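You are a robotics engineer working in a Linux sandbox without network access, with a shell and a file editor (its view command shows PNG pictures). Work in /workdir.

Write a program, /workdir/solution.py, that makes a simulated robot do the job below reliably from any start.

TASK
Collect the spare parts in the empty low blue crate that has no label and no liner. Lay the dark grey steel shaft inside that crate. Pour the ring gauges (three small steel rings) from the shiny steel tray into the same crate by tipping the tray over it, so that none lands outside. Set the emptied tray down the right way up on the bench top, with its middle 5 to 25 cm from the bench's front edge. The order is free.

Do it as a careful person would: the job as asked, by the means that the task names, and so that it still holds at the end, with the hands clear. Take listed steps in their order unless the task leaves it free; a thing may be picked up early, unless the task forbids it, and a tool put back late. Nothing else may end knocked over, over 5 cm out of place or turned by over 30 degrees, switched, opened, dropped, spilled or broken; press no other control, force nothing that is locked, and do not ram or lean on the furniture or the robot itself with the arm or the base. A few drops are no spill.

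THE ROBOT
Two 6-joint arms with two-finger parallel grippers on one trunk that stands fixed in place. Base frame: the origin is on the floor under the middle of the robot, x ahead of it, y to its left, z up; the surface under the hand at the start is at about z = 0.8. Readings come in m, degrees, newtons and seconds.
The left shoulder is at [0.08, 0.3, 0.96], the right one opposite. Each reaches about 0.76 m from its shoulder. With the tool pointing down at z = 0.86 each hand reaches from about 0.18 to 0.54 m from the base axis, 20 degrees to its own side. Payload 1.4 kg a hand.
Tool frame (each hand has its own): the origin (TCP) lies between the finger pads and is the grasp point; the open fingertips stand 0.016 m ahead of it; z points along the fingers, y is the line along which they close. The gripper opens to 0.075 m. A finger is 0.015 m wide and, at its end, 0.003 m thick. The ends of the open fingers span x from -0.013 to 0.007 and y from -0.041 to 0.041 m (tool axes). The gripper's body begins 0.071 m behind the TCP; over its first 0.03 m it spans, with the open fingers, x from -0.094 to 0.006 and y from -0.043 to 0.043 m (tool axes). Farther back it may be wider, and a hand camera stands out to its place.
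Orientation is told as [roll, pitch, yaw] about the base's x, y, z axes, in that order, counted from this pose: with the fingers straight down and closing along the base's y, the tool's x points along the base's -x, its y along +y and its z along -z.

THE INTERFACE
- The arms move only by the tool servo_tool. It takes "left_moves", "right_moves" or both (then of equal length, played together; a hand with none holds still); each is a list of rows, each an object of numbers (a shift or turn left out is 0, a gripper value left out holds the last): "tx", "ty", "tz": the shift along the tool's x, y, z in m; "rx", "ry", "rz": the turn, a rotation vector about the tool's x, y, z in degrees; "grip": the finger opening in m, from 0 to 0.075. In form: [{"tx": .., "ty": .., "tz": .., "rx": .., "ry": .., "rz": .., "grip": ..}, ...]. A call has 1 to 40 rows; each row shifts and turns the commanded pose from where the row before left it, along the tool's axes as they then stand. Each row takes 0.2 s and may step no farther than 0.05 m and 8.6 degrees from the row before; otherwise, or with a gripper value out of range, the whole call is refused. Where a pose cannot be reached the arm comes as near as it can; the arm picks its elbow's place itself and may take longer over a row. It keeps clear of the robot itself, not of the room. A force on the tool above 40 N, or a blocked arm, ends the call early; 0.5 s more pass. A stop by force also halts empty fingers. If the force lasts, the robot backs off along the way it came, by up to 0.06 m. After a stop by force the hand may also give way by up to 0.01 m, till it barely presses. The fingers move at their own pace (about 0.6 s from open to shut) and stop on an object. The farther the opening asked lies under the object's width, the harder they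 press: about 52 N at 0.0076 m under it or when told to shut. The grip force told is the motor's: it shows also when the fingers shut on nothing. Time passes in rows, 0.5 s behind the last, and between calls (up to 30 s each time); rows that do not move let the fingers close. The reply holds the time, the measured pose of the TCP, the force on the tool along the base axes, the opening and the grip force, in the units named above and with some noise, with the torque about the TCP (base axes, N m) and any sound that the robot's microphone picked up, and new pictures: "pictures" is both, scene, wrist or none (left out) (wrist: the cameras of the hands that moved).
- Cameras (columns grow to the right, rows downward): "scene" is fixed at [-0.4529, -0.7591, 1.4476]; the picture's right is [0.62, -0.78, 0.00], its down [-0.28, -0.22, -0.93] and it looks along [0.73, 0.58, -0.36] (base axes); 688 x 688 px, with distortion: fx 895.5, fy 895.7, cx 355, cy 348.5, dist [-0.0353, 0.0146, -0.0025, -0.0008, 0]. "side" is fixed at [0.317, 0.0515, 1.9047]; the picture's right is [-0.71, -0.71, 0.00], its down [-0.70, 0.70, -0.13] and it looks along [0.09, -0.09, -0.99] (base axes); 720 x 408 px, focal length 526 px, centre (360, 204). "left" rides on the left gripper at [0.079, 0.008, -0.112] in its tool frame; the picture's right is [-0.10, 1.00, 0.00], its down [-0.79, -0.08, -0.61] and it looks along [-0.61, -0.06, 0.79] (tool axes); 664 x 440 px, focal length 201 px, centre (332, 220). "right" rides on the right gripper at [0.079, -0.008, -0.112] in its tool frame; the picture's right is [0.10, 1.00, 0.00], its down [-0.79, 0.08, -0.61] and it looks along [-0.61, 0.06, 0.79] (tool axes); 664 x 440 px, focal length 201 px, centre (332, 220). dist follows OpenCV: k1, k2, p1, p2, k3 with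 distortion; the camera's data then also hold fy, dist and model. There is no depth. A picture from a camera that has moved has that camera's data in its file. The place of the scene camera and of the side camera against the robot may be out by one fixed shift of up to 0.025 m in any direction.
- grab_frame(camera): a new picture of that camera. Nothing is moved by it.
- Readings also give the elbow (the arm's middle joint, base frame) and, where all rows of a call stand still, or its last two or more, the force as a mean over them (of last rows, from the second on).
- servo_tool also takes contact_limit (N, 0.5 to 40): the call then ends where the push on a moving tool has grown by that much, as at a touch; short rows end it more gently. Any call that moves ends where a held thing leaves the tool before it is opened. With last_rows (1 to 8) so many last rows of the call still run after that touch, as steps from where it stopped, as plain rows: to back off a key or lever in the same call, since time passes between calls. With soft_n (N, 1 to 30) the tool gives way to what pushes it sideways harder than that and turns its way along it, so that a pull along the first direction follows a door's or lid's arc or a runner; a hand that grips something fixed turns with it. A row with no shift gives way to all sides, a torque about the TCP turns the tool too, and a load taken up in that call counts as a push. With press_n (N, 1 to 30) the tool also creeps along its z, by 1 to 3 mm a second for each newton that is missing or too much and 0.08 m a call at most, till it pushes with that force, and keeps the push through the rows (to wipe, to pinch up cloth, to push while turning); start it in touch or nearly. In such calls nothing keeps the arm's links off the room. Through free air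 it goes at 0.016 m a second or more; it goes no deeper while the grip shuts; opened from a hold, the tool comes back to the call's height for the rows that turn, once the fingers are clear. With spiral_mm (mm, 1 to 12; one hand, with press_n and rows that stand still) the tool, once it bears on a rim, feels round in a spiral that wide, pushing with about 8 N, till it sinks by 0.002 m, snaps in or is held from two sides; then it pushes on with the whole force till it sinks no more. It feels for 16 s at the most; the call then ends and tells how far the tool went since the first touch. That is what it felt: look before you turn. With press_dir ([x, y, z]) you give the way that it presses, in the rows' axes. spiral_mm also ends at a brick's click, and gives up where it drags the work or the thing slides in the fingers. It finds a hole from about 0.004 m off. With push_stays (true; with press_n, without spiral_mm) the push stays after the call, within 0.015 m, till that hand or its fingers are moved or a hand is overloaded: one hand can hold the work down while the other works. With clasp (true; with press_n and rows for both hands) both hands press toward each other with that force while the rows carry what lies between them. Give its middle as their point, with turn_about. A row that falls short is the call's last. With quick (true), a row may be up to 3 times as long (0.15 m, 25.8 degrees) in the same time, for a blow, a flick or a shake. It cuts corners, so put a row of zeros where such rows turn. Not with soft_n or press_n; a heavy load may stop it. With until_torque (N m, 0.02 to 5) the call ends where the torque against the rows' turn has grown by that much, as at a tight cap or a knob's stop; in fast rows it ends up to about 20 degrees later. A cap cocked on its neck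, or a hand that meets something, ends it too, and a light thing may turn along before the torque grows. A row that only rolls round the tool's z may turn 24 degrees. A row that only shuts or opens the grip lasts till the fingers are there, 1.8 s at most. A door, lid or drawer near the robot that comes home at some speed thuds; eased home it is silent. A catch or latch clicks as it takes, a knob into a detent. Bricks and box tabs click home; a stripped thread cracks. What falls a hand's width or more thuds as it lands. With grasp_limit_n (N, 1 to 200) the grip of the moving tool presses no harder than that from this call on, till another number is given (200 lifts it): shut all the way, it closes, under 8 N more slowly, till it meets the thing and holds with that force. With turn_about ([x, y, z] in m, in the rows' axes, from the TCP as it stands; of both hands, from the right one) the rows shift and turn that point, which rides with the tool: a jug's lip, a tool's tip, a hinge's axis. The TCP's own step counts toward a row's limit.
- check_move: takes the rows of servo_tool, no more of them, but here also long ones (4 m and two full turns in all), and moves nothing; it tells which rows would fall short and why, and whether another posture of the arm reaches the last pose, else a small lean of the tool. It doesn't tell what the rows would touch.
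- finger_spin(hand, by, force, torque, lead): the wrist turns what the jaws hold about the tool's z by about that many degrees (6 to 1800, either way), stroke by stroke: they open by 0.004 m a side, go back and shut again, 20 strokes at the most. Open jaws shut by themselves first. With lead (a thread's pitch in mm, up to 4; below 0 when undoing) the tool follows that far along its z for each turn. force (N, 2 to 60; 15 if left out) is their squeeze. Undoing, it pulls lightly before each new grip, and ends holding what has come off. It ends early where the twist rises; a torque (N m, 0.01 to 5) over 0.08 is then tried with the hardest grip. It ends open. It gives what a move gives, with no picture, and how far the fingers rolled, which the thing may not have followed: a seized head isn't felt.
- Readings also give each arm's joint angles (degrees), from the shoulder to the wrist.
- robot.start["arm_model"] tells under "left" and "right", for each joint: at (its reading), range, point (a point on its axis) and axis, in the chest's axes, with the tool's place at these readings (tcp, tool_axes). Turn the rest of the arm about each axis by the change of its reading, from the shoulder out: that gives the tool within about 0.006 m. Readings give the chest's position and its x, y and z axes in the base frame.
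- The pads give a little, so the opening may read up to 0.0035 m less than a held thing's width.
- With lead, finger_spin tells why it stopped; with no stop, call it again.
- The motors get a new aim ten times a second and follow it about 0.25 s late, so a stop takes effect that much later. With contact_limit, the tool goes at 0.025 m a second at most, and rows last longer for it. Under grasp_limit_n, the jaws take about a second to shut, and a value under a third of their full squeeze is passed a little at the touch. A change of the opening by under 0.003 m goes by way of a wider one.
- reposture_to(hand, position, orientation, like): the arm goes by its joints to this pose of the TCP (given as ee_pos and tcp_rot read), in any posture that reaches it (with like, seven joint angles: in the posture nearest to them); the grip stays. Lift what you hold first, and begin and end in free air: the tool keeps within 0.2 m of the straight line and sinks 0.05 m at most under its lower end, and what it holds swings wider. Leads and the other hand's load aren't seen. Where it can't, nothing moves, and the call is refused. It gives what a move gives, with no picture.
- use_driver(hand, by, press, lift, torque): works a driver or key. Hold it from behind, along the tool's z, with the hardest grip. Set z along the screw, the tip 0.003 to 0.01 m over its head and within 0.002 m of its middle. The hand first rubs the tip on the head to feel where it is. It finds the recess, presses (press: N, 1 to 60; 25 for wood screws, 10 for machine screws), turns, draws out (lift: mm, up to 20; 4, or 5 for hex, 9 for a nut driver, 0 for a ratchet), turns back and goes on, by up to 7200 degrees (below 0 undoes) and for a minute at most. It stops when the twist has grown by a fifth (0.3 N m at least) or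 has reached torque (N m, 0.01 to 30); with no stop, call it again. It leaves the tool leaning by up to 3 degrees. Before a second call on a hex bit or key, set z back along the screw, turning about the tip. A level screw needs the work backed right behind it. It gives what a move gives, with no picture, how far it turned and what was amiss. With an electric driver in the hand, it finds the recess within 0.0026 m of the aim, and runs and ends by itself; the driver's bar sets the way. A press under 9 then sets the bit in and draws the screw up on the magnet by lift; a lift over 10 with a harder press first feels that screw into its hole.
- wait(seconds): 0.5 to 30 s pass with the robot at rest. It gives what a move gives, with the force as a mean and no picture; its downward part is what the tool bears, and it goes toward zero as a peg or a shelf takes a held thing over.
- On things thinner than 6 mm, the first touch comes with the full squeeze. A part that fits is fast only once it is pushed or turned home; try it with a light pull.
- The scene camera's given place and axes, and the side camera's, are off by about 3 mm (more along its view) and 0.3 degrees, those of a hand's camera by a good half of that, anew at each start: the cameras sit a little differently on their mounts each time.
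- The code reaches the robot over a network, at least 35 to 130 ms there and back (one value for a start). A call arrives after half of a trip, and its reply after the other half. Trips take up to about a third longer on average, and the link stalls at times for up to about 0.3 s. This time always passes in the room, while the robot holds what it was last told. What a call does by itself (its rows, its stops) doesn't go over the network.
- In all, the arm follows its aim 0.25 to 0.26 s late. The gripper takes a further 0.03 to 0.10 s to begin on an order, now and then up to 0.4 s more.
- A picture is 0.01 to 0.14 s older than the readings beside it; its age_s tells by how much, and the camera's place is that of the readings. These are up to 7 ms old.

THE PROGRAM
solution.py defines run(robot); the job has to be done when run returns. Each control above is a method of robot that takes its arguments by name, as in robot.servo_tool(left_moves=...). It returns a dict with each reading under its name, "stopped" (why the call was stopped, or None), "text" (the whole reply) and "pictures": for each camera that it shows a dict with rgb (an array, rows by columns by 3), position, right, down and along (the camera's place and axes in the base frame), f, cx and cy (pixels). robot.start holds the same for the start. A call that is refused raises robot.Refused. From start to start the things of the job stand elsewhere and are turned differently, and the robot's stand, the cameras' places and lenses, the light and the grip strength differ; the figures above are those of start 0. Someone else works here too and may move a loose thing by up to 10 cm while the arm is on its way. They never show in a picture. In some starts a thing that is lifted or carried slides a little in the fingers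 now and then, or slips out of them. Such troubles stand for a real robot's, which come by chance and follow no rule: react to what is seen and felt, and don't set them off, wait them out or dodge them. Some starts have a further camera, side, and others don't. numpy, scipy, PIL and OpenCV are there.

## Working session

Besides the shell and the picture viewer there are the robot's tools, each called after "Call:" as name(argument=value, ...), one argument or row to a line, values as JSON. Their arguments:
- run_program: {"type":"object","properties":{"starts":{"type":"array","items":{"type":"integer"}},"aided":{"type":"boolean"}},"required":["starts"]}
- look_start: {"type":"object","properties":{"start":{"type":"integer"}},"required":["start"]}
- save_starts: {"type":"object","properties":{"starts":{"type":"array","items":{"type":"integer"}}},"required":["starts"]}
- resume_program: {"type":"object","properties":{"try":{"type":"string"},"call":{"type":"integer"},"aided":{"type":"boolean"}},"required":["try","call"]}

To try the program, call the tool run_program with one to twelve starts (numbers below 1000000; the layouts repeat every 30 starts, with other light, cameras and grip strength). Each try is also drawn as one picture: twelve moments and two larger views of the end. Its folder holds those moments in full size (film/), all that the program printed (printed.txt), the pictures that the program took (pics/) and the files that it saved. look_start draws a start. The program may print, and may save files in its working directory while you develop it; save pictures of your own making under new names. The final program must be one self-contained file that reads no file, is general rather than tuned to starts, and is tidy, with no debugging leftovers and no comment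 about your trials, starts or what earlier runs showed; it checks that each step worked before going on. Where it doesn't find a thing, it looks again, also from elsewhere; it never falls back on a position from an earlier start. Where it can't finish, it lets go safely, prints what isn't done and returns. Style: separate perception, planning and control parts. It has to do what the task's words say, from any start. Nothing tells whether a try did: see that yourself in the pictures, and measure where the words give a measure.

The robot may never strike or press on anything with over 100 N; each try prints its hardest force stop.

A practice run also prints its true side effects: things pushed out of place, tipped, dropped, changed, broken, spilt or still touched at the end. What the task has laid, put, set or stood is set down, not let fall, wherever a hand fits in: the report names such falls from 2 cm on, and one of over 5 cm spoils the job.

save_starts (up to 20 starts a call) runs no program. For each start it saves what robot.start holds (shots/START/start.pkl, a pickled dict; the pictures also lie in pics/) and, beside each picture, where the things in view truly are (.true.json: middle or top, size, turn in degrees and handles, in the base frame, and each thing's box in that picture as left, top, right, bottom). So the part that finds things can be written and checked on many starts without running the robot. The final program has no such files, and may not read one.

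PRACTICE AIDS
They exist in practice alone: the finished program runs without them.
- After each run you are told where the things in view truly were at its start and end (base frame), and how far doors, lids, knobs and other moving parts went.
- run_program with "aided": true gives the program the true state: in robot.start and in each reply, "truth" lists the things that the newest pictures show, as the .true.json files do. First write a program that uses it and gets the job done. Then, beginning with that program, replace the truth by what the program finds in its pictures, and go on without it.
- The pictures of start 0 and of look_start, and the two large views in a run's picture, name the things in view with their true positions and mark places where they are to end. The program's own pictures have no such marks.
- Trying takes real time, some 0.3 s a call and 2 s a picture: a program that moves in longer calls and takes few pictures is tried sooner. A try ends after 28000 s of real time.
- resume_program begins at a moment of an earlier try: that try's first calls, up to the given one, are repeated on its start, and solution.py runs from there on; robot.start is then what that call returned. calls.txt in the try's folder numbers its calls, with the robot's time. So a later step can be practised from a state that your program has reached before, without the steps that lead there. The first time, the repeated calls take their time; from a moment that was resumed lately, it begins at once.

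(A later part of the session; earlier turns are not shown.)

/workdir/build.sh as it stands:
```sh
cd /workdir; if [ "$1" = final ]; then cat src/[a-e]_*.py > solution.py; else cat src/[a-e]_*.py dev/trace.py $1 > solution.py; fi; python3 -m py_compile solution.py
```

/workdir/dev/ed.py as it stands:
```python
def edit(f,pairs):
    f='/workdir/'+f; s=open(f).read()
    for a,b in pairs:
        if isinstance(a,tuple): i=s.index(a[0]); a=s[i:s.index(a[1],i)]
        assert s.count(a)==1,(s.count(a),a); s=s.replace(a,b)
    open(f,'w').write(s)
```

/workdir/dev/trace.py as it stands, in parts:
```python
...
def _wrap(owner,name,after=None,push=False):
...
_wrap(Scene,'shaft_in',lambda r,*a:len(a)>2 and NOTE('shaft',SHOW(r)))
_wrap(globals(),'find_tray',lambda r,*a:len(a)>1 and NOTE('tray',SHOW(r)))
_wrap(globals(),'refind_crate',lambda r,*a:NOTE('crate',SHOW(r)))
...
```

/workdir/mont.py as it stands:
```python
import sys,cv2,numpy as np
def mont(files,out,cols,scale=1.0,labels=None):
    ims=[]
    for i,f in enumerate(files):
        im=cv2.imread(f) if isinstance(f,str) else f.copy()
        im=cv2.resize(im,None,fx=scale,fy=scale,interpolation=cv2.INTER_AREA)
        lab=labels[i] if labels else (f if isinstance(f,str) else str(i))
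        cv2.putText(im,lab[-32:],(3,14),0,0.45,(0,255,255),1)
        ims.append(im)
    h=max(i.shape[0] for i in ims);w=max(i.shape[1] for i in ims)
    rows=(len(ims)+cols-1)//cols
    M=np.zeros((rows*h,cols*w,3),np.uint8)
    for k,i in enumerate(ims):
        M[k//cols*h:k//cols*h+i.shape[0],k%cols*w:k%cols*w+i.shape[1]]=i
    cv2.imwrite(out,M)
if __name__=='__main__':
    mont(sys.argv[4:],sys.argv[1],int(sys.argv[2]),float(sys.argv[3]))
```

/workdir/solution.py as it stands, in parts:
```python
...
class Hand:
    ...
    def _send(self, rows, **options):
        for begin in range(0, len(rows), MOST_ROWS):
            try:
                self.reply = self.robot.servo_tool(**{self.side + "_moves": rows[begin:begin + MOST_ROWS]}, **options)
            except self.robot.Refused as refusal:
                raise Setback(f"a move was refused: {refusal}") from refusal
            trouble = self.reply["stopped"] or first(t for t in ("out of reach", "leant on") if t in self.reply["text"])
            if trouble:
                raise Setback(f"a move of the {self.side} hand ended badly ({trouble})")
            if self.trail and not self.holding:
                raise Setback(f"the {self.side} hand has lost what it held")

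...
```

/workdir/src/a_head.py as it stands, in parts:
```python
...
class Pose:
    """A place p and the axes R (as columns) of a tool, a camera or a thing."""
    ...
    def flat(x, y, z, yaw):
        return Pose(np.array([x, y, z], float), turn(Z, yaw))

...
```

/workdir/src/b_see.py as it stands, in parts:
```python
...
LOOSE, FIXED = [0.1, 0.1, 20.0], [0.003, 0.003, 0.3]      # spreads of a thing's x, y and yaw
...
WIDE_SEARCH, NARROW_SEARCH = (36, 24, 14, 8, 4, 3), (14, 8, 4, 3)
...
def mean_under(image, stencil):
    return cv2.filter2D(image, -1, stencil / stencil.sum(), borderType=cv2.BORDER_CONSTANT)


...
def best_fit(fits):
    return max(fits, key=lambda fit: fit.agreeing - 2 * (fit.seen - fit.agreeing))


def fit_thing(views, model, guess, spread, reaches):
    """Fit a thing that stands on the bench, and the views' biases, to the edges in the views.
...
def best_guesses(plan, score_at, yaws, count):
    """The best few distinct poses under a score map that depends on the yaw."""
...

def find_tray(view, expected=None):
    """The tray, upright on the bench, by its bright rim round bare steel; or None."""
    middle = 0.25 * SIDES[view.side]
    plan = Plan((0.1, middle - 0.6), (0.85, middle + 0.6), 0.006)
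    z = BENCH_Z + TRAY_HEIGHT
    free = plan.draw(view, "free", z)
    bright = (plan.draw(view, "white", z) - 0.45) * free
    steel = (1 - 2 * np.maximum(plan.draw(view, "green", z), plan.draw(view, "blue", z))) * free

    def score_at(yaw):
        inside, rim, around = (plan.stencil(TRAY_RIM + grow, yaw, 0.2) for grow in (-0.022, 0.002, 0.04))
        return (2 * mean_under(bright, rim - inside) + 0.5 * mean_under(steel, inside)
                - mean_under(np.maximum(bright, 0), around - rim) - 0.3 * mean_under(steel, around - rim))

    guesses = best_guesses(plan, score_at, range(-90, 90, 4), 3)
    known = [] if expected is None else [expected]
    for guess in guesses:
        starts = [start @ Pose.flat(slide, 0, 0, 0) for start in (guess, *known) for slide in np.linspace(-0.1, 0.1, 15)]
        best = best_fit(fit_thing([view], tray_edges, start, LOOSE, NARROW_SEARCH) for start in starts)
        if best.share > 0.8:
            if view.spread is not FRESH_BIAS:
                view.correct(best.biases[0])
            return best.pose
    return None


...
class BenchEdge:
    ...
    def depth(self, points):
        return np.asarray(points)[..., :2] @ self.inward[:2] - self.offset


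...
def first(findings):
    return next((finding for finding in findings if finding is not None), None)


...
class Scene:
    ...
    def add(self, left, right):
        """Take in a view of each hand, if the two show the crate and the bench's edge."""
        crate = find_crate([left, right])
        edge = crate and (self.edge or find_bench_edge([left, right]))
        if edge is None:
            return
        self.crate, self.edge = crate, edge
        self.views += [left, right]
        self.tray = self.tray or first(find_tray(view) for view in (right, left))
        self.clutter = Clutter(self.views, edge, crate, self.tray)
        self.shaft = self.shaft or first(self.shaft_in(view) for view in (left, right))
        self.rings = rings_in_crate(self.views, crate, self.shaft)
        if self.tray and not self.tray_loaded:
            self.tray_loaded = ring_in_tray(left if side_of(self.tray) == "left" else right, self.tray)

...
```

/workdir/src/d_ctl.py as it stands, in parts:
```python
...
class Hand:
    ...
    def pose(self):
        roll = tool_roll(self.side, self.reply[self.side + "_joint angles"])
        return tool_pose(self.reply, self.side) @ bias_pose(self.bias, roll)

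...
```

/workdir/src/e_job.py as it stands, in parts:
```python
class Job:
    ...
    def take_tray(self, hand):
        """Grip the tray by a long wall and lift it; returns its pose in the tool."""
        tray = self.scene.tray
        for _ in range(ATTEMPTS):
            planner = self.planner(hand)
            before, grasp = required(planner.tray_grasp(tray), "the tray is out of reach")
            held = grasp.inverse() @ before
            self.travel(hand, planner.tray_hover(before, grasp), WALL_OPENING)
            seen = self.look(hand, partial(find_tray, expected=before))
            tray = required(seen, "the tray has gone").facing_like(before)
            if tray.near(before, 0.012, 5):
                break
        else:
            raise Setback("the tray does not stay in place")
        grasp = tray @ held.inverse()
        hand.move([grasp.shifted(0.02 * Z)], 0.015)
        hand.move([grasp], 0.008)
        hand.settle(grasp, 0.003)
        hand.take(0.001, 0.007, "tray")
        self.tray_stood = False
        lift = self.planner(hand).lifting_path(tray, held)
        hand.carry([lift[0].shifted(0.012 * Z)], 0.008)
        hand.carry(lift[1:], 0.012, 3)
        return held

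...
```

Call:
run_program(
  starts=[160,161,162,165,166],
)

```text
start 160: the program ran to its end; ended at 249 s after 135 calls; force stops 0; side effects: none; picture: runs/019_start160/film.png
truly, at the start (base frame, m): dark steel shaft middle [0.487, 0.386, 0.805], turned 134.0 degrees; empty low crate top [0.475, 0.0, 0.814], turned 0.0 degrees; steel wash tray middle [0.47, -0.32, 0.822], turned 0.0 degrees; empty low crate middle [0.475, 0.0, 0.837], turned 0.0 degrees; 12 mm GO ring gauge middle [0.378, -0.32, 0.809], turned -90.0 degrees; 6 mm GO ring gauge middle [0.47, -0.32, 0.809], turned -90.0 degrees; 5 mm GO ring gauge middle [0.424, -0.32, 0.809], turned -90.0 degrees; front of the inspection bench top [0.465, -0.55, 0.8], turned -90.0 degrees; 8 mm GO ring gauge middle [0.635, -0.285, 0.805], turned -103.0 degrees; 10 mm GO ring gauge middle [0.635, -0.205, 0.805], turned -78.0 degrees; dial needle middle [0.664, -0.48, 0.931], turned to -0.1 degrees (shut 0.0, open 576.0); dial arm middle [0.688, -0.484, 0.925], turned to -0.0 degrees (shut 0.0, open 100.0); lid of the gauge case middle [0.779, -0.25, 0.824], turned to -0.0 degrees (shut 0.0, open 105.0); wooden gauge case middle [0.78, -0.25, 0.81], turned -90.0 degrees; steel shaft middle [0.751, -0.056, 0.805], turned -180.0 degrees
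truly, at the end (base frame, m): dark steel shaft middle [0.41, 0.03, 0.819], turned 90.0 degrees; empty low crate top [0.475, 0.0, 0.814], turned 0.0 degrees; steel wash tray middle [0.462, -0.434, 0.822], turned -74.0 degrees; empty low crate middle [0.475, 0.0, 0.837], turned 0.0 degrees; 12 mm GO ring gauge middle [0.452, -0.02, 0.824], turned -43.0 degrees; 6 mm GO ring gauge middle [0.425, -0.021, 0.824], turned -104.0 degrees; 5 mm GO ring gauge middle [0.435, 0.012, 0.819], turned -19.0 degrees; front of the inspection bench top [0.465, -0.55, 0.8], turned -90.0 degrees; 10 mm GO ring gauge middle [0.635, -0.205, 0.805], turned -78.0 degrees; 8 mm GO ring gauge middle [0.636, -0.285, 0.805], turned -104.0 degrees; left bench drawer middle [0.493, 0.18, 0.652], slid to 0.0 (shut 0.0, open 0.34)
truly, parts that move: dial needle turns from 0 (shut) to 576 (open) degrees: -0.1 at the start, -0.1 to -0.1 on the way, -0.1 at the end; dial arm turns from 0 (shut) to 100 (open) degrees: -0 at the start, -0 to -0 on the way, -0 at the end; lid of the gauge case turns from 0 (shut) to 105 (open) degrees: -0 at the start, -0 to -0 on the way, -0 at the end; left bench drawer slides from 0 (shut) to 340 (open) mm: 0 at the start, 0 to 0 on the way, 0 at the end; dial plunger slides from 0 (shut) to 8 (open) mm: -0 at the start, -0 to -0 on the way, -0 at the end; sliding jaw of the caliper slides from 0 (shut) to 130 (open) mm: 20 at the start, 20 to 20 on the way, 20 at the end
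Setback: the right hand has lost what it held.
Setback: the right hand has lost what it held.
test drop 4 take_tray [ 0.433 -0.409  0.876]
Setback: the right hand has lost what it held.
The job is done.

start 161: the program ran to its end; ended at 191 s after 101 calls; force stops 0; side effects: none; picture: runs/019_start161/film.png
truly, at the start (base frame, m): dark steel shaft middle [0.509, 0.344, 0.805], turned 133.0 degrees; empty low crate top [0.525, 0.0, 0.814], turned 0.0 degrees; steel wash tray middle [0.52, -0.32, 0.822], turned 0.0 degrees; empty low crate middle [0.525, 0.0, 0.837], turned 0.0 degrees; 12 mm GO ring gauge middle [0.428, -0.32, 0.809], turned -90.0 degrees; 6 mm GO ring gauge middle [0.52, -0.32, 0.809], turned -90.0 degrees; 5 mm GO ring gauge middle [0.474, -0.32, 0.809], turned -90.0 degrees; front of the inspection bench top [0.515, -0.55, 0.8], turned -90.0 degrees; 8 mm GO ring gauge middle [0.685, -0.285, 0.805], turned -103.0 degrees; 10 mm GO ring gauge middle [0.685, -0.205, 0.805], turned -78.0 degrees; dial needle middle [0.714, -0.48, 0.931], turned to -0.1 degrees (shut 0.0, open 576.0); dial plunger middle [0.725, -0.48, 0.874], slid to -0.0 (shut 0.0, open 0.008); dial arm middle [0.738, -0.484, 0.925], turned to -0.0 degrees (shut 0.0, open 100.0); lid of the gauge case middle [0.829, -0.25, 0.824], turned to -0.0 degrees (shut 0.0, open 105.0); wooden gauge case middle [0.83, -0.25, 0.81], turned -90.0 degrees
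truly, at the end (base frame, m): dark steel shaft middle [0.461, 0.013, 0.819], turned -100.0 degrees; empty low crate top [0.525, 0.0, 0.814], turned 0.0 degrees; steel wash tray middle [0.501, -0.431, 0.822], turned -74.0 degrees; empty low crate middle [0.525, 0.0, 0.837], turned 0.0 degrees; 12 mm GO ring gauge middle [0.522, 0.033, 0.819], turned -22.0 degrees; 6 mm GO ring gauge middle [0.538, 0.081, 0.819], turned -172.0 degrees; 5 mm GO ring gauge middle [0.527, 0.002, 0.819], turned -30.0 degrees; front of the inspection bench top [0.515, -0.55, 0.8], turned -90.0 degrees; 10 mm GO ring gauge middle [0.685, -0.205, 0.805], turned -78.0 degrees; 8 mm GO ring gauge middle [0.687, -0.285, 0.805], turned -104.0 degrees
truly, parts that move: dial needle turns from 0 (shut) to 576 (open) degrees: -0.1 at the start, -0.1 to -0.1 on the way, -0.1 at the end; dial plunger slides from 0 (shut) to 8 (open) mm: -0 at the start, -0 to -0 on the way, -0 at the end; dial arm turns from 0 (shut) to 100 (open) degrees: -0 at the start, -0 to -0 on the way, -0 at the end; lid of the gauge case turns from 0 (shut) to 105 (open) degrees: -0 at the start, -0 to -0 on the way, -0 at the end; left bench drawer slides from 0 (shut) to 340 (open) mm: 0 at the start, 0 to 0 on the way, 0 at the end; sliding jaw of the caliper slides from 0 (shut) to 130 (open) mm: 20 at the start, 20 to 20 on the way, 20 at the end
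test drop 4 take_tray [ 0.47  -0.381  0.957]
Setback: the right hand has lost what it held.
The job is done.

start 162: the program ran to its end; ended at 192 s after 103 calls; force stops 0; side effects: none; picture: runs/019_start162/film.png
truly, at the start (base frame, m): dark steel shaft middle [0.49, 0.345, 0.805], turned -101.0 degrees; empty low crate top [0.475, 0.0, 0.814], turned 0.0 degrees; steel wash tray middle [0.47, -0.32, 0.822], turned 0.0 degrees; empty low crate middle [0.475, 0.0, 0.837], turned 0.0 degrees; 12 mm GO ring gauge middle [0.378, -0.32, 0.809], turned -90.0 degrees; 6 mm GO ring gauge middle [0.47, -0.32, 0.809], turned -90.0 degrees; 5 mm GO ring gauge middle [0.424, -0.32, 0.809], turned -90.0 degrees; front of the inspection bench top [0.465, -0.55, 0.8], turned -90.0 degrees; 8 mm GO ring gauge middle [0.635, -0.285, 0.805], turned -103.0 degrees; 10 mm GO ring gauge middle [0.635, -0.205, 0.805], turned -78.0 degrees; dial needle middle [0.664, -0.48, 0.931], turned to -0.1 degrees (shut 0.0, open 576.0); dial plunger middle [0.675, -0.48, 0.874], slid to -0.0 (shut 0.0, open 0.008); dial arm middle [0.688, -0.484, 0.925], turned to -0.0 degrees (shut 0.0, open 100.0); lid of the gauge case middle [0.779, -0.25, 0.824], turned to -0.0 degrees (shut 0.0, open 105.0); wooden gauge case middle [0.78, -0.25, 0.81], turned -90.0 degrees; steel shaft middle [0.751, -0.056, 0.805], turned -180.0 degrees
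truly, at the end (base frame, m): dark steel shaft middle [0.411, 0.022, 0.819], turned -89.0 degrees; empty low crate top [0.475, 0.0, 0.814], turned 0.0 degrees; steel wash tray middle [0.456, -0.442, 0.822], turned -76.0 degrees; empty low crate middle [0.475, 0.0, 0.837], turned 0.0 degrees; 12 mm GO ring gauge middle [0.457, -0.026, 0.819], turned -46.0 degrees; 6 mm GO ring gauge middle [0.499, -0.006, 0.819], turned -138.0 degrees; 5 mm GO ring gauge middle [0.431, 0.018, 0.823], turned -155.0 degrees; front of the inspection bench top [0.465, -0.55, 0.8], turned -90.0 degrees; 10 mm GO ring gauge middle [0.635, -0.205, 0.805], turned -78.0 degrees; 8 mm GO ring gauge middle [0.638, -0.285, 0.805], turned -104.0 degrees; left bench drawer middle [0.493, 0.18, 0.652], slid to 0.0 (shut 0.0, open 0.34)
truly, parts that move: dial needle turns from 0 (shut) to 576 (open) degrees: -0.1 at the start, -0.1 to -0.1 on the way, -0.1 at the end; dial plunger slides from 0 (shut) to 8 (open) mm: -0 at the start, -0 to -0 on the way, -0 at the end; dial arm turns from 0 (shut) to 100 (open) degrees: -0 at the start, -0 to -0 on the way, -0 at the end; lid of the gauge case turns from 0 (shut) to 105 (open) degrees: -0 at the start, -0 to -0 on the way, -0 at the end; left bench drawer slides from 0 (shut) to 340 (open) mm: 0 at the start, 0 to 0 on the way, 0 at the end; sliding jaw of the caliper slides from 0 (shut) to 130 (open) mm: 20 at the start, 20 to 20 on the way, 20 at the end
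test drop 4 take_tray [ 0.42  -0.383  0.957]
Setback: the right hand has lost what it held.
The job is done.

start 165: the program ran to its end; ended at 184 s after 99 calls; force stops 0; side effects: none; picture: runs/019_start165/film.png
truly, at the start (base frame, m): dark steel shaft middle [0.485, 0.284, 0.805], turned 51.0 degrees; empty low crate top [0.475, -0.05, 0.814], turned 0.0 degrees; steel wash tray middle [0.47, -0.37, 0.822], turned 0.0 degrees; empty low crate middle [0.475, -0.05, 0.837], turned 0.0 degrees; 12 mm GO ring gauge middle [0.378, -0.37, 0.809], turned -90.0 degrees; 6 mm GO ring gauge middle [0.47, -0.37, 0.809], turned -90.0 degrees; 5 mm GO ring gauge middle [0.424, -0.37, 0.809], turned -90.0 degrees; front of the inspection bench top [0.465, -0.6, 0.8], turned -90.0 degrees; 8 mm GO ring gauge middle [0.635, -0.335, 0.805], turned -103.0 degrees; 10 mm GO ring gauge middle [0.635, -0.255, 0.805], turned -78.0 degrees; steel shaft middle [0.675, 0.252, 0.819], turned -90.0 degrees; steel shaft middle [0.686, 0.25, 0.819], turned -90.0 degrees; left bench drawer middle [0.493, 0.13, 0.652], slid to 0.0 (shut 0.0, open 0.34); steel shaft middle [0.696, 0.248, 0.819], turned -90.0 degrees; steel shaft middle [0.706, 0.251, 0.819], turned -90.0 degrees; steel shaft middle [0.716, 0.251, 0.819], turned -90.0 degrees
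truly, at the end (base frame, m): dark steel shaft middle [0.404, -0.007, 0.819], turned -92.0 degrees; empty low crate top [0.475, -0.05, 0.814], turned 0.0 degrees; steel wash tray middle [0.448, -0.492, 0.822], turned -74.0 degrees; empty low crate middle [0.475, -0.05, 0.837], turned 0.0 degrees; 12 mm GO ring gauge middle [0.382, -0.042, 0.819], turned -11.0 degrees; 6 mm GO ring gauge middle [0.435, -0.018, 0.819], turned 66.0 degrees; 5 mm GO ring gauge middle [0.462, -0.143, 0.819], turned 60.0 degrees; front of the inspection bench top [0.465, -0.6, 0.8], turned -90.0 degrees; 10 mm GO ring gauge middle [0.635, -0.255, 0.805], turned -78.0 degrees; 8 mm GO ring gauge middle [0.636, -0.335, 0.805], turned -103.0 degrees; steel shaft middle [0.675, 0.252, 0.819], turned -90.0 degrees; steel shaft middle [0.686, 0.25, 0.819], turned -90.0 degrees; left bench drawer middle [0.493, 0.13, 0.652], slid to 0.0 (shut 0.0, open 0.34); steel shaft middle [0.696, 0.248, 0.819], turned -90.0 degrees; steel shaft middle [0.706, 0.251, 0.819], turned -90.0 degrees
truly, parts that move: left bench drawer slides from 0 (shut) to 340 (open) mm: 0 at the start, 0 to 0 on the way, 0 at the end; dial needle turns from 0 (shut) to 576 (open) degrees: -0.1 at the start, -0.1 to -0.1 on the way, -0.1 at the end; dial plunger slides from 0 (shut) to 8 (open) mm: -0 at the start, -0 to -0 on the way, -0 at the end; dial arm turns from 0 (shut) to 100 (open) degrees: -0 at the start, -0 to -0 on the way, -0 at the end; lid of the gauge case turns from 0 (shut) to 105 (open) degrees: -0 at the start, -0 to -0 on the way, -0 at the end
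test drop 4 take_tray [ 0.416 -0.434  0.958]
Setback: the right hand has lost what it held.
The job is done.

start 166: the program ran to its end; ended at 144 s after 83 calls; force stops 0; side effects: wash tray tipped; wash tray was dropped, not set down; picture: runs/019_start166/film.png
truly, at the start (base frame, m): dark steel shaft middle [0.441, 0.306, 0.805], turned 169.0 degrees; empty low crate top [0.475, 0.0, 0.814], turned 0.0 degrees; steel wash tray middle [0.47, -0.32, 0.822], turned 0.0 degrees; empty low crate middle [0.475, 0.0, 0.837], turned 0.0 degrees; 12 mm GO ring gauge middle [0.378, -0.32, 0.809], turned -90.0 degrees; 6 mm GO ring gauge middle [0.47, -0.32, 0.809], turned -90.0 degrees; 5 mm GO ring gauge middle [0.424, -0.32, 0.809], turned -90.0 degrees; front of the inspection bench top [0.465, -0.55, 0.8], turned -90.0 degrees; 8 mm GO ring gauge middle [0.635, -0.285, 0.805], turned -103.0 degrees; 10 mm GO ring gauge middle [0.635, -0.205, 0.805], turned -78.0 degrees; dial needle middle [0.664, -0.48, 0.931], turned to -0.1 degrees (shut 0.0, open 576.0); dial arm middle [0.688, -0.484, 0.925], turned to -0.0 degrees (shut 0.0, open 100.0); lid of the gauge case middle [0.779, -0.25, 0.824], turned to -0.0 degrees (shut 0.0, open 105.0); wooden gauge case middle [0.78, -0.25, 0.81], turned -90.0 degrees; steel shaft middle [0.751, -0.056, 0.805], turned -180.0 degrees
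truly, at the end (base frame, m): dark steel shaft middle [0.433, -0.008, 0.819], turned 91.0 degrees; empty low crate top [0.475, 0.0, 0.814], turned 0.0 degrees; steel wash tray middle [0.5, -0.245, 0.866], turned 1.0 degrees; empty low crate middle [0.475, 0.0, 0.837], turned 0.0 degrees; 12 mm GO ring gauge middle [0.371, -0.271, 0.82], turned -35.0 degrees; 6 mm GO ring gauge middle [0.374, -0.249, 0.843], turned 26.0 degrees; 5 mm GO ring gauge middle [0.404, -0.27, 0.821], turned -56.0 degrees; front of the inspection bench top [0.465, -0.55, 0.8], turned -90.0 degrees; left bench drawer middle [0.493, 0.18, 0.652], slid to 0.0 (shut 0.0, open 0.34)
truly, parts that move: dial needle turns from 0 (shut) to 576 (open) degrees: -0.1 at the start, -0.1 to -0.1 on the way, -0.1 at the end; dial arm turns from 0 (shut) to 100 (open) degrees: -0 at the start, -0 to -0 on the way, -0 at the end; lid of the gauge case turns from 0 (shut) to 105 (open) degrees: -0 at the start, -0 to -0 on the way, -0 at the end; left bench drawer slides from 0 (shut) to 340 (open) mm: 0 at the start, 0 to 0 on the way, 0 at the end; sliding jaw of the caliper slides from 0 (shut) to 130 (open) mm: 20 at the start, 20 to 20 on the way, 20 at the end; dial plunger slides from 0 (shut) to 8 (open) mm: -0 at the start, -0 to -0 on the way, -0 at the end
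test drop 6 tip_tray [ 0.451 -0.278  0.982]
Setback: the right hand has lost what it held.
Setback: a move of the right hand ended badly (out of reach).
Setback: a move of the right hand ended badly (out of reach).
Setback: a move of the right hand ended badly (out of reach).
Setback: a move of the right hand ended badly (out of reach).
Setback: a move of the right hand ended badly (out of reach).
Not done: the rings are not all poured from the tray; the tray is not set down by the bench's front edge.
```

```bash
cd /workdir; grep -n -A26 "TEST DROP" runs/019_start166/trace.txt | cut -c1-290 | grep -v "l p=" | sed 's/F=\[[^]]*\]//' ; echo; grep -v "^t=.* l p" runs/013_start121/trace.txt | sed 's/F=\[[^]]*\]//; s/q=\[[^]]*\]//' | awk '/take_tray/{f=1} f' | grep -v "^# \(tray_grasp\|crate\|>> recover\|reposture\|scene\|turn_in\|miss\)" | cut -c1-130 | awk 'NR<=12 || (NR>=18 && NR<=32)'; echo ...; tail -22 runs/013_start121/trace.txt | sed 's/q=\[[^]]*\]//' | cut -c1-150 | head -14
```

```text
67:# TEST DROP right [ 0.451 -0.278  0.982]
68-t=99.0 r p=[ 0.456 -0.274  0.998] z=[ 0.33  0.05 -0.94] lag=[ 0 -2 -4]  op=0.0002 q=[3, 22, 74, 67, 87, -5]  
69-t=99.8 r p=[ 0.456 -0.274  0.998] z=[ 0.33  0.05 -0.94] lag=[ 0 -2 -4]  op=0.0002 q=[3, 22, 74, 67, 87, -5]  
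70-# SETBACK in tip_tray the right hand has lost what it held
71-# >> recover
73-# reposture
75-# >> recover
76-t=102.8 r p=[ 0.456 -0.274  0.998] z=[ 0.33  0.05 -0.94] lag=[ 0 -2 -4]  op=0.0002 q=[3, 22, 74, 67, 87, -5]  
77-# reposture
78-t=103.7 r p=[ 0.457 -0.274  0.998] z=[ 0.33  0.05 -0.94] lag=[0 0 0]  op=0.0002 q=[3, 22, 74, 67, 87, -5]  
79-# >> survey
81-t=106.9 r p=[ 0.323 -0.209  1.049] z=[ 0.28  0.01 -0.96] lag=[ 3  1 -1]  op=0.0002 q=[18, 0, 88, 78, 93, 18]  
83-t=108.5 r p=[ 0.323 -0.209  1.049] z=[ 0.28  0.01 -0.96] lag=[ 3  1 -1]  op=0.0002 q=[18, 0, 88, 78, 93, 18]  
84-# scene crate [ 0.471 -0.008  0.8  ]/0.2 tray [ 0.225 -0.266  0.8  ]/-89.9 shaft [ 0.431 -0.002  0.819]/-89.3 rings 0 False bias [array([-1.6, -1.8,  4.4]), array([ 1.3, -1.8,  0.4])]
86-# >> take_tray
87-# tray_grasp ([ 0.225 -0.266  0.8  ]/-89.9,[ 0.161 -0.236  0.825]/90.1)
88-t=121.8 r p=[ 0.162 -0.198  0.889] z=[-0.01  0.25 -0.97] lag=[3 0 4]  op=0.0401 q=[8, -35, 155, 60, 74, 96]  right hand out of reach, approached as far as the arm can: row 12 (row 12: the arm would meet the robot's body; short by 0.004 m and 1.0 degrees)
89-# SETBACK in take_tray a move of the right hand ended badly (out of reach)
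90-# >> recover
92-# reposture

# >> take_tray
t=71.4 r p=[ 0.435 -0.382  0.888] z=[-0.19  0.   -0.98] lag=[-1 -1  3]  op=0.0397   
t=72.2 r p=[ 0.435 -0.382  0.888] z=[-0.19  0.   -0.98] lag=[-1 -1  3]  op=0.0397   
# tray [ 0.464 -0.319  0.8  ]/0.0
t=73.7 r p=[ 0.436 -0.381  0.847] z=[-0.2   0.01 -0.98] lag=[1 0 6]  op=0.0397   
t=75.0 r p=[ 0.435 -0.382  0.825] z=[-0.21  0.01 -0.98] lag=[2 1 7]  op=0.0397   
t=76.3 r p=[ 0.434 -0.383  0.823] z=[-0.21  0.   -0.98] lag=[0 0 4]  op=0.0026   
t=78.2 r p=[ 0.435 -0.386  0.835] z=[-0.22 -0.02 -0.98] lag=[  2  -3 -14]  op=0.0026   
t=79.6 r p=[ 0.434 -0.383  0.888] z=[-0.13  0.   -0.99] lag=[ 4 -4 -3]  op=0.0   
# SETBACK in take_tray the right hand has lost what it held
t=83.2 r p=[ 0.432 -0.383  0.888] z=[-0.14  0.   -0.99] lag=[ 2 -4 -3]  op=0.0   
t=83.9 r p=[ 0.432 -0.383  0.888] z=[-0.14  0.   -0.99] lag=[0 0 0]  op=0.0   
t=99.4 r p=[ 0.434 -0.392  0.891] z=[-0.2  -0.02 -0.98] lag=[0 1 5]  op=0.0403   
t=100.2 r p=[ 0.434 -0.392  0.891] z=[-0.2  -0.02 -0.98] lag=[1 1 5]  op=0.0403   
# tray [ 0.464 -0.333  0.8  ]/0.4
t=101.7 r p=[ 0.436 -0.397  0.846] z=[-0.21 -0.01 -0.98] lag=[3 1 6]  op=0.0403   
t=102.9 r p=[ 0.434 -0.397  0.824] z=[-0.21  0.   -0.98] lag=[2 0 6]  op=0.0403   
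t=104.5 r p=[ 0.433 -0.398  0.823] z=[-0.21  0.   -0.98] lag=[1 0 5]  op=0.0024   
t=106.5 r p=[ 0.434 -0.399  0.84 ] z=[-0.22 -0.01 -0.97] lag=[  1  -2 -11]  op=0.0025   
t=107.8 r p=[ 0.435 -0.399  0.871] z=[-0.15 -0.02 -0.99] lag=[  4  -5 -17]  op=0.003   
t=109.4 r p=[ 0.424 -0.398  0.92 ] z=[-0.05 -0.   -1.  ] lag=[  1  -6 -15]  op=0.003   
t=110.8 r p=[ 0.422 -0.392  0.97 ] z=[ 0.11  0.03 -0.99] lag=[ 2 -1 -3]  op=0.0   
# SETBACK in take_tray the right hand has lost what it held
t=114.4 r p=[ 0.422 -0.391  0.969] z=[ 0.11  0.02 -0.99] lag=[ 2 -1 -4]  op=0.0   
t=115.1 r p=[ 0.422 -0.391  0.969] z=[ 0.11  0.02 -0.99] lag=[0 0 0]  op=0.0   
# >> survey
t=118.2 r p=[ 0.323 -0.209  1.049] z=[ 0.27  0.   -0.96] lag=[ 3  1 -1]  op=0.0   
...
t=171.6 r p=[ 0.523 -0.104  0.996] z=[ 0.47  0.15 -0.87] lag=[-10  -4 -24] F=[8.3, 3.1, 0.0] op=0.0024   
t=172.9 r p=[ 0.502 -0.156  0.997] z=[ 0.44  0.08 -0.9 ] lag=[ -9  -3 -22] F=[10.4, 3.4, 2.1] op=0.0024   
t=174.1 r p=[ 0.478 -0.205  0.992] z=[ 0.38  0.01 -0.93] lag=[ -7  -2 -17] F=[2.0, 0.5, -2.6] op=0.0024   
t=175.2 r p=[ 0.451 -0.255  0.982] z=[ 0.29 -0.05 -0.95] lag=[ -8  -1 -15] F=[7.6, 1.4, 0.2] op=0.0024   
t=176.5 r p=[ 0.427 -0.306  0.974] z=[ 0.21 -0.09 -0.97] lag=[ -8  -1 -13] F=[6.3, 0.1, -1.2] op=0.0024   
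t=177.8 r p=[ 0.405 -0.353  0.966] z=[ 0.12 -0.1  -0.99] lag=[ -6   1 -12] F=[3.5, -0.9, -1.0] op=0.0024   
t=179.0 r p=[ 0.379 -0.404  0.961] z=[ 0.04 -0.09 -1.  ] lag=[-5  2 -8] F=[-2.1, 1.4, -3.1] op=0.0024   
t=179.8 r p=[ 0.379 -0.404  0.961] z=[ 0.04 -0.09 -1.  ] lag=[-6  2 -8] F=[1.0, -0.4, -2.5] op=0.0024   
# turn_in_hand 3.0
t=181.0 r p=[ 0.38  -0.411  0.924] z=[-0.01  0.02 -1.  ] lag=[-6  1 -3] F=[0.2, 0.4, -1.5] op=0.0024   
t=182.4 r p=[ 0.381 -0.415  0.877] z=[-0.03  0.12 -0.99] lag=[-6  0 -4] F=[0.9, -0.4, -0.1] op=0.0024   
t=183.5 r p=[ 0.381 -0.416  0.849] z=[-0.05  0.19 -0.98] lag=[-7  0  1] F=[-4.0, 3.0, 1.2] op=0.0025   
t=185.1 r p=[ 0.382 -0.416  0.839] z=[-0.05  0.19 -0.98] lag=[ 0 -1 25] F=[1.1, -0.4, 14.4] op=0.0024   
t=187.3 r p=[ 0.38  -0.415  0.841] z=[-0.06  0.19 -0.98] lag=[-1  0 27] F=[-0.4, -1.2, 0.8] op=0.0396   
```

```bash
cd /workdir; grep -c . runs/013_start121/calls.txt; awk 'NR>=48 && NR<=82' runs/013_start121/calls.txt | cut -c1-50 | paste -sd' ' | sed 's/servo_tool//g; s/  */ /g' | cut -c1-1500; grep -h "heard" runs/019_start161/trace.txt runs/013_start121/trace.txt runs/019_start160/trace.txt | sed 's/z=.*op=/op=/; s/q=\[[^]]*\]//' | cut -c1-130; cp solution.py /tmp/sol_keep.py; printf 'def run(robot):\n    print(robot.wait(seconds=1)["right_opening"])\n' > solution.py
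```

```text
111
48 89.0 s 49 89.8 s 50 99.4 s 51 100.2 s 52 101.7 s 53 102.9 s 54 104.5 s 55 106.5 s 56 107.8 s 57 109.4 s 58 110.8 s 59 111.8 s wait 60 112.6 s reposture_to 61 113.3 s reposture_to 62 114.4 s wait 63 115.1 s reposture_to 64 115.9 s 65 118.2 s 66 118.9 s 67 119.7 s 68 128.3 s 69 129.1 s 70 130.6 s 71 131.7 s 72 132.5 s 73 133.8 s 74 135.9 s 75 137.3 s 76 138.6 s 77 140.0 s 78 140.8 s 79 144.0 s 80 145.3 s 81 146.7 s 82 148.0 s 
t=95.0 r p=[ 0.471 -0.376  0.971] op=0.0   heard: thud, thud
t=160.4 r p=[0.612 0.001 1.029] op=0.0026   heard: thud, thud
t=166.2 r p=[ 0.6   -0.031  1.052] op=0.0024   heard: thud
t=220.2 r p=[ 0.602 -0.038  1.053] op=0.0027   heard: thud, thud, thud
```

Call:
resume_program(
  try="013_start121",
  call=76,
)

```text
start 121: the program ran to its end; ended at 140 s after 1 calls; force stops 0; side effects: wash tray was dropped, not set down; picture: runs/020_start121/film.png
truly, at the start (base frame, m): dark steel shaft middle [0.488, 0.395, 0.805], turned -168.0 degrees; empty low crate top [0.475, 0.0, 0.814], turned 0.0 degrees; steel wash tray middle [0.47, -0.32, 0.822], turned 0.0 degrees; empty low crate middle [0.475, 0.0, 0.837], turned 0.0 degrees; 12 mm GO ring gauge middle [0.378, -0.32, 0.809], turned -90.0 degrees; 6 mm GO ring gauge middle [0.47, -0.32, 0.809], turned -90.0 degrees; 5 mm GO ring gauge middle [0.424, -0.32, 0.809], turned -90.0 degrees; front of the inspection bench top [0.465, -0.55, 0.8], turned -90.0 degrees; 8 mm GO ring gauge middle [0.635, -0.285, 0.805], turned -103.0 degrees; 10 mm GO ring gauge middle [0.635, -0.205, 0.805], turned -78.0 degrees; dial needle middle [0.664, -0.48, 0.931], turned to -0.1 degrees (shut 0.0, open 576.0); dial plunger middle [0.675, -0.48,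 0.874], slid to -0.0 (shut 0.0, open 0.008); dial arm middle [0.688, -0.484, 0.925], turned to -0.0 degrees (shut 0.0, open 100.0); lid of the gauge case middle [0.779, -0.25, 0.824], turned to -0.0 degrees (shut 0.0, open 105.0); wooden gauge case middle [0.78, -0.25, 0.81], turned -90.0 degrees; steel shaft middle [0.751, -0.056, 0.805], turned -180.0 degrees
truly, at the end (base frame, m): dark steel shaft middle [0.415, 0.023, 0.819], turned 90.0 degrees; empty low crate top [0.475, 0.0, 0.814], turned 0.0 degrees; steel wash tray middle [0.47, -0.399, 0.822], turned -4.0 degrees; empty low crate middle [0.475, 0.0, 0.837], turned 0.0 degrees; 12 mm GO ring gauge middle [0.353, -0.345, 0.809], turned -102.0 degrees; 6 mm GO ring gauge middle [0.443, -0.351, 0.809], turned -111.0 degrees; 5 mm GO ring gauge middle [0.399, -0.348, 0.809], turned -85.0 degrees; front of the inspection bench top [0.465, -0.55, 0.8], turned -90.0 degrees; dial arm middle [0.688, -0.484, 0.925], turned to -0.0 degrees (shut 0.0, open 100.0); 8 mm GO ring gauge middle [0.636, -0.285, 0.805], turned -103.0 degrees; 10 mm GO ring gauge middle [0.635, -0.205, 0.805], turned -78.0 degrees; lid of the gauge case middle [0.779, -0.25, 0.824], turned to -0.0 degrees (shut 0.0, open 105.0); wooden gauge case middle [0.78, -0.25, 0.81], turned -90.0 degrees; left bench drawer middle [0.493, 0.18, 0.652], slid to 0.0 (shut 0.0, open 0.34)
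truly, parts that move: dial needle turns from 0 (shut) to 576 (open) degrees: -0.1 at the start, -0.1 to -0.1 on the way, -0.1 at the end; dial plunger slides from 0 (shut) to 8 (open) mm: -0 at the start, -0 to -0 on the way, -0 at the end; dial arm turns from 0 (shut) to 100 (open) degrees: -0 at the start, -0 to -0 on the way, -0 at the end; lid of the gauge case turns from 0 (shut) to 105 (open) degrees: -0 at the start, -0 to -0 on the way, -0 at the end; left bench drawer slides from 0 (shut) to 340 (open) mm: 0 at the start, 0 to 0 on the way, 0 at the end; sliding jaw of the caliper slides from 0 (shut) to 130 (open) mm: 20 at the start, 20 to 20 on the way, 20 at the end
0.0001
```

```bash
cd /workdir/dev; cat > /tmp/e.py <<'E'
from ed import edit
edit('src/b_see.py',[
('def find_tray(view, expected=None):','def find_tray(view, edge, expected=None):'),
('''        return (2 * mean_under(bright, rim - inside) + 0.5 * mean_under(steel, inside)
                - mean_under(np.maximum(bright, 0), around - rim) - 0.3 * mean_under(steel, around - rim))

    guesses = best_guesses(plan, score_at, range(-90, 90, 4), 3)
    known = [] if expected is None else [expected]
    for guess in guesses:
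        starts = [start @ Pose.flat(slide, 0, 0, 0) for start in (guess, *known) for slide in np.linspace(-0.1, 0.1, 15)]
        best = best_fit(fit_thing([view], tray_edges, start, LOOSE, NARROW_SEARCH) for start in starts)
        if best.share > 0.8:
''','''        return (2 * mean_under(bright, rim - inside) + 0.5 * mean_under(steel, inside)
                - mean_under(np.maximum(bright, 0), around - rim) - 0.3 * mean_under(steel, around - rim)
                - (edge.depth(plan.xy) < 0))

    known = [] if expected is None else [expected]
    slides = [Pose.flat(slide, 0, 0, 0) for slide in np.linspace(-0.1, 0.1, 15)]
    for guess in best_guesses(plan, score_at, range(-90, 90, 4), 3):
        best = best_fit(fit_thing([view], tray_edges, start @ slide, LOOSE, NARROW_SEARCH)
                        for start in (guess, *known) for slide in slides)
        if best.share > 0.8 and edge.depth(best.pose.p) > 0.02:
'''),
('first(find_tray(view) for view in (right, left))','first(find_tray(view, edge) for view in (right, left))'),
])
edit('src/e_job.py',[('partial(find_tray, expected=before)','partial(find_tray, edge=self.scene.edge, expected=before)')])
edit('dev/trace.py',[("_wrap(globals(),'find_tray',lambda r,*a:len(a)>1","_wrap(globals(),'find_tray',lambda r,*a:len(a)>2")])
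E
PYTHONPATH=. python3 /tmp/e.py; cd ..; sh build.sh; grep "^# \(scene\|tray \)" runs/013_start121/trace.txt | cut -c1-110
```

```text
# scene crate [0.473 0.002 0.8  ]/-0.2 tray [ 0.466 -0.316  0.8  ]/-0.3 shaft [0.491 0.401 0.805]/12.2 rings 0
# scene crate [0.473 0.001 0.8  ]/-0.1 tray [ 0.466 -0.316  0.8  ]/-0.1 shaft [0.415 0.022 0.819]/-90.0 rings 
# tray [ 0.464 -0.319  0.8  ]/0.0
# scene crate [0.473 0.001 0.8  ]/-0.3 tray [ 0.464 -0.33   0.8  ]/0.5 shaft [0.415 0.024 0.819]/-90.5 rings 0
# tray [ 0.464 -0.333  0.8  ]/0.4
# scene crate [0.473 0.001 0.8  ]/-0.4 tray [ 0.469 -0.39   0.8  ]/-2.8 shaft [0.415 0.024 0.819]/-90.4 rings 
# tray [ 0.471 -0.392  0.8  ]/-2.8
# scene crate [0.473 0.001 0.8  ]/-0.4 tray [ 0.441 -0.422  0.8  ]/-74.9 shaft [0.385 0.021 0.819]/-90.6 rings
```

Call:
run_program(
  starts=[121],
)

```text
start 121: the program ran to its end; ended at 136 s after 80 calls; force stops 0; side effects: none; picture: runs/021_start121/film.png
truly, at the start (base frame, m): dark steel shaft middle [0.488, 0.395, 0.805], turned -168.0 degrees; empty low crate top [0.475, 0.0, 0.814], turned 0.0 degrees; steel wash tray middle [0.47, -0.32, 0.822], turned 0.0 degrees; empty low crate middle [0.475, 0.0, 0.837], turned 0.0 degrees; 12 mm GO ring gauge middle [0.378, -0.32, 0.809], turned -90.0 degrees; 6 mm GO ring gauge middle [0.47, -0.32, 0.809], turned -90.0 degrees; 5 mm GO ring gauge middle [0.424, -0.32, 0.809], turned -90.0 degrees; front of the inspection bench top [0.465, -0.55, 0.8], turned -90.0 degrees; 8 mm GO ring gauge middle [0.635, -0.285, 0.805], turned -103.0 degrees; 10 mm GO ring gauge middle [0.635, -0.205, 0.805], turned -78.0 degrees; dial needle middle [0.664, -0.48, 0.931], turned to -0.1 degrees (shut 0.0, open 576.0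); dial plunger middle [0.675, -0.48, 0.874], slid to -0.0 (shut 0.0, open 0.008); dial arm middle [0.688, -0.484, 0.925], turned to -0.0 degrees (shut 0.0, open 100.0); lid of the gauge case middle [0.779, -0.25, 0.824], turned to -0.0 degrees (shut 0.0, open 105.0); wooden gauge case middle [0.78, -0.25, 0.81], turned -90.0 degrees; steel shaft middle [0.751, -0.056, 0.805], turned -180.0 degrees
truly, at the end (base frame, m): dark steel shaft middle [0.414, 0.022, 0.819], turned 90.0 degrees; empty low crate top [0.475, 0.0, 0.814], turned 0.0 degrees; steel wash tray middle [0.459, -0.435, 0.822], turned -74.0 degrees; empty low crate middle [0.475, 0.0, 0.837], turned 0.0 degrees; 12 mm GO ring gauge middle [0.452, -0.026, 0.819], turned -51.0 degrees; 6 mm GO ring gauge middle [0.438, 0.006, 0.819], turned 3.0 degrees; 5 mm GO ring gauge middle [0.482, -0.067, 0.819], turned 129.0 degrees; front of the inspection bench top [0.465, -0.55, 0.8], turned -90.0 degrees; 10 mm GO ring gauge middle [0.635, -0.205, 0.805], turned -78.0 degrees; 8 mm GO ring gauge middle [0.636, -0.285, 0.805], turned -104.0 degrees; left bench drawer middle [0.493, 0.18, 0.652], slid to 0.0 (shut 0.0, open 0.34)
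truly, parts that move: dial needle turns from 0 (shut) to 576 (open) degrees: -0.1 at the start, -0.1 to -0.1 on the way, -0.1 at the end; dial plunger slides from 0 (shut) to 8 (open) mm: -0 at the start, -0 to -0 on the way, -0 at the end; dial arm turns from 0 (shut) to 100 (open) degrees: -0 at the start, -0 to -0 on the way, -0 at the end; lid of the gauge case turns from 0 (shut) to 105 (open) degrees: -0 at the start, -0 to -0 on the way, -0 at the end; left bench drawer slides from 0 (shut) to 340 (open) mm: 0 at the start, 0 to 0 on the way, 0 at the end; sliding jaw of the caliper slides from 0 (shut) to 130 (open) mm: 20 at the start, 20 to 20 on the way, 20 at the end
The job is done.
```

```bash
cd /workdir; cat dev/t_slip.py; cut -c1-170 runs/014_start121/printed.txt | head -50; ls runs/014_start121 runs/014_start121/pics | head -30
```

```text
def run(robot):
    h=Hand(robot,'right'); h.bias=np.array([1.7,.1,2.2,0,0,0])
    tray=Pose.flat(.464,-.333,.8,.4); P=Planner('right',h.bias,None)
    before,grasp=P.tray_grasp(Pose.flat(.464,-.33,.8,.5)); held=grasp.inverse()@before
    lift=P.lifting_path(tray,held)
    h.aim=h._aim_for(lift[2])
    def shot(k):
        cv2.imwrite(f's{k}.png',robot.grab_frame(camera='scene')['pictures']['scene']['rgb'][...,::-1])
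        v=h.look(); cv2.imwrite(f'r{k}.png',v.rgb[...,::-1]); print(k,h.opening,h.reply['right_gripper_force'],turn_in_hand(v,held),h.pose.p,h.reply['right_ft_force'])
    shot(0)
    rows=h._rows([lift[3]],0.012,3)
    for k,row in enumerate(rows):
        try: h._send([row])
        except Setback as e: print(e)
        shot(k+1)
0 0.0028 57.9 -1.0 [ 0.424 -0.399  0.917] [5.4, -0.7, -3.7]
1 0.0028 57.6 -1.0 [ 0.422 -0.399  0.927] [4.3, -0.4, -5.2]
2 0.0028 57.4 -1.0 [ 0.421 -0.399  0.937] [5.5, -0.8, -3.3]
Traceback (most recent call last):
  File "solution.py", line 1355, in run
    shot(k+1)
    ~~~~^^^^^
  File "solution.py", line 1349, in shot
    v=h.look(); cv2.imwrite(f'r{k}.png',v.rgb[...,::-1]); print(k,h.opening,h.reply['right_gripper_force'],turn_in_hand(v,held),h.pose.p,h.reply['right_ft_force'])
  File "solution.py", line 1028, in look
    self._send([{}], pictures="wrist")
    ~~~~~~~~~~^^^^^^^^^^^^^^^^^^^^^^^^
  File "solution.py", line 967, in _send
    raise Setback(f"a move of the {self.side} hand ended badly ({trouble})")
<run_path>.Setback: a move of the right hand ended badly (stopped in row 1 (right hand): the held thing left the tool; the commanded pose is now the measured one)
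runs/014_start121:
calls.txt
film
film.png
log.pkl
pics
printed.txt
r0.png
r1.png
r2.png
s0.png
s1.png
s2.png
s3.png
solution.py
trace.txt

runs/014_start121/pics:
073_scene.json
073_scene.png
074_right.json
074_right.png
076_scene.json
076_scene.png
077_right.json
077_right.png
079_scene.json
079_scene.png
080_right.json
080_right.png
```

```bash
cd /workdir; cut -c1-250 runs/014_start121/trace.txt; python3 - <<'E'
import cv2,sys
sys.path.insert(0,'/workdir')
from mont import mont
d='/workdir/runs/014_start121/'
mont([cv2.imread(d+f's{k}.png')[300:688,300:688] for k in range(4)],'/workdir/v/a.png',4,1)
E
```

```text
# tray_grasp ([ 0.464 -0.33   0.8  ]/0.5,[ 0.435 -0.394  0.825]/-179.5)
t=109.9 r p=[ 0.424 -0.399  0.917] z=[-0.05 -0.   -1.  ] lag=[-4 -2 -2] F=[5.4, -0.7, -3.7] op=0.0028 q=[-14, 37, 70, 76, 89, -16]  
# turn_in_hand -1.0
t=110.8 r p=[ 0.422 -0.4    0.927] z=[-0.02 -0.01 -1.  ] lag=[  0  -3 -31] F=[5.1, 0.4, -3.8] op=0.0028 q=[-14, 35, 71, 76, 89, -16]  
t=111.6 r p=[ 0.422 -0.399  0.927] z=[-0.02 -0.01 -1.  ] lag=[  0  -3 -31] F=[4.3, -0.4, -5.2] op=0.0028 q=[-14, 35, 71, 76, 89, -16]  
# turn_in_hand -1.0
t=112.5 r p=[ 0.421 -0.398  0.938] z=[ 0.01 -0.   -1.  ] lag=[ -1  -2 -21] F=[6.9, -1.2, -2.9] op=0.0028 q=[-14, 33, 72, 75, 89, -17]  
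t=113.3 r p=[ 0.421 -0.398  0.937] z=[ 0.01 -0.   -1.  ] lag=[ -1  -2 -21] F=[5.5, -0.8, -3.3] op=0.0028 q=[-14, 33, 72, 75, 89, -17]  
# turn_in_hand -1.0
t=114.2 r p=[ 0.418 -0.397  0.948] z=[ 0.04  0.01 -1.  ] lag=[ -4   0 -10] F=[6.8, -0.7, -0.5] op=0.0133 q=[-14, 30, 73, 75, 88, -17]  
t=115.4 r p=[ 0.418 -0.394  0.95 ] z=[ 0.04  0.02 -1.  ] lag=[-4  2 -9] F=[-0.5, 0.1, -0.9] op=0.0 q=[-14, 30, 73, 75, 87, -17] stopped in row 1 (right hand): the held thing left the tool; the commanded pose is now the measured one stopped in row 1 (
```

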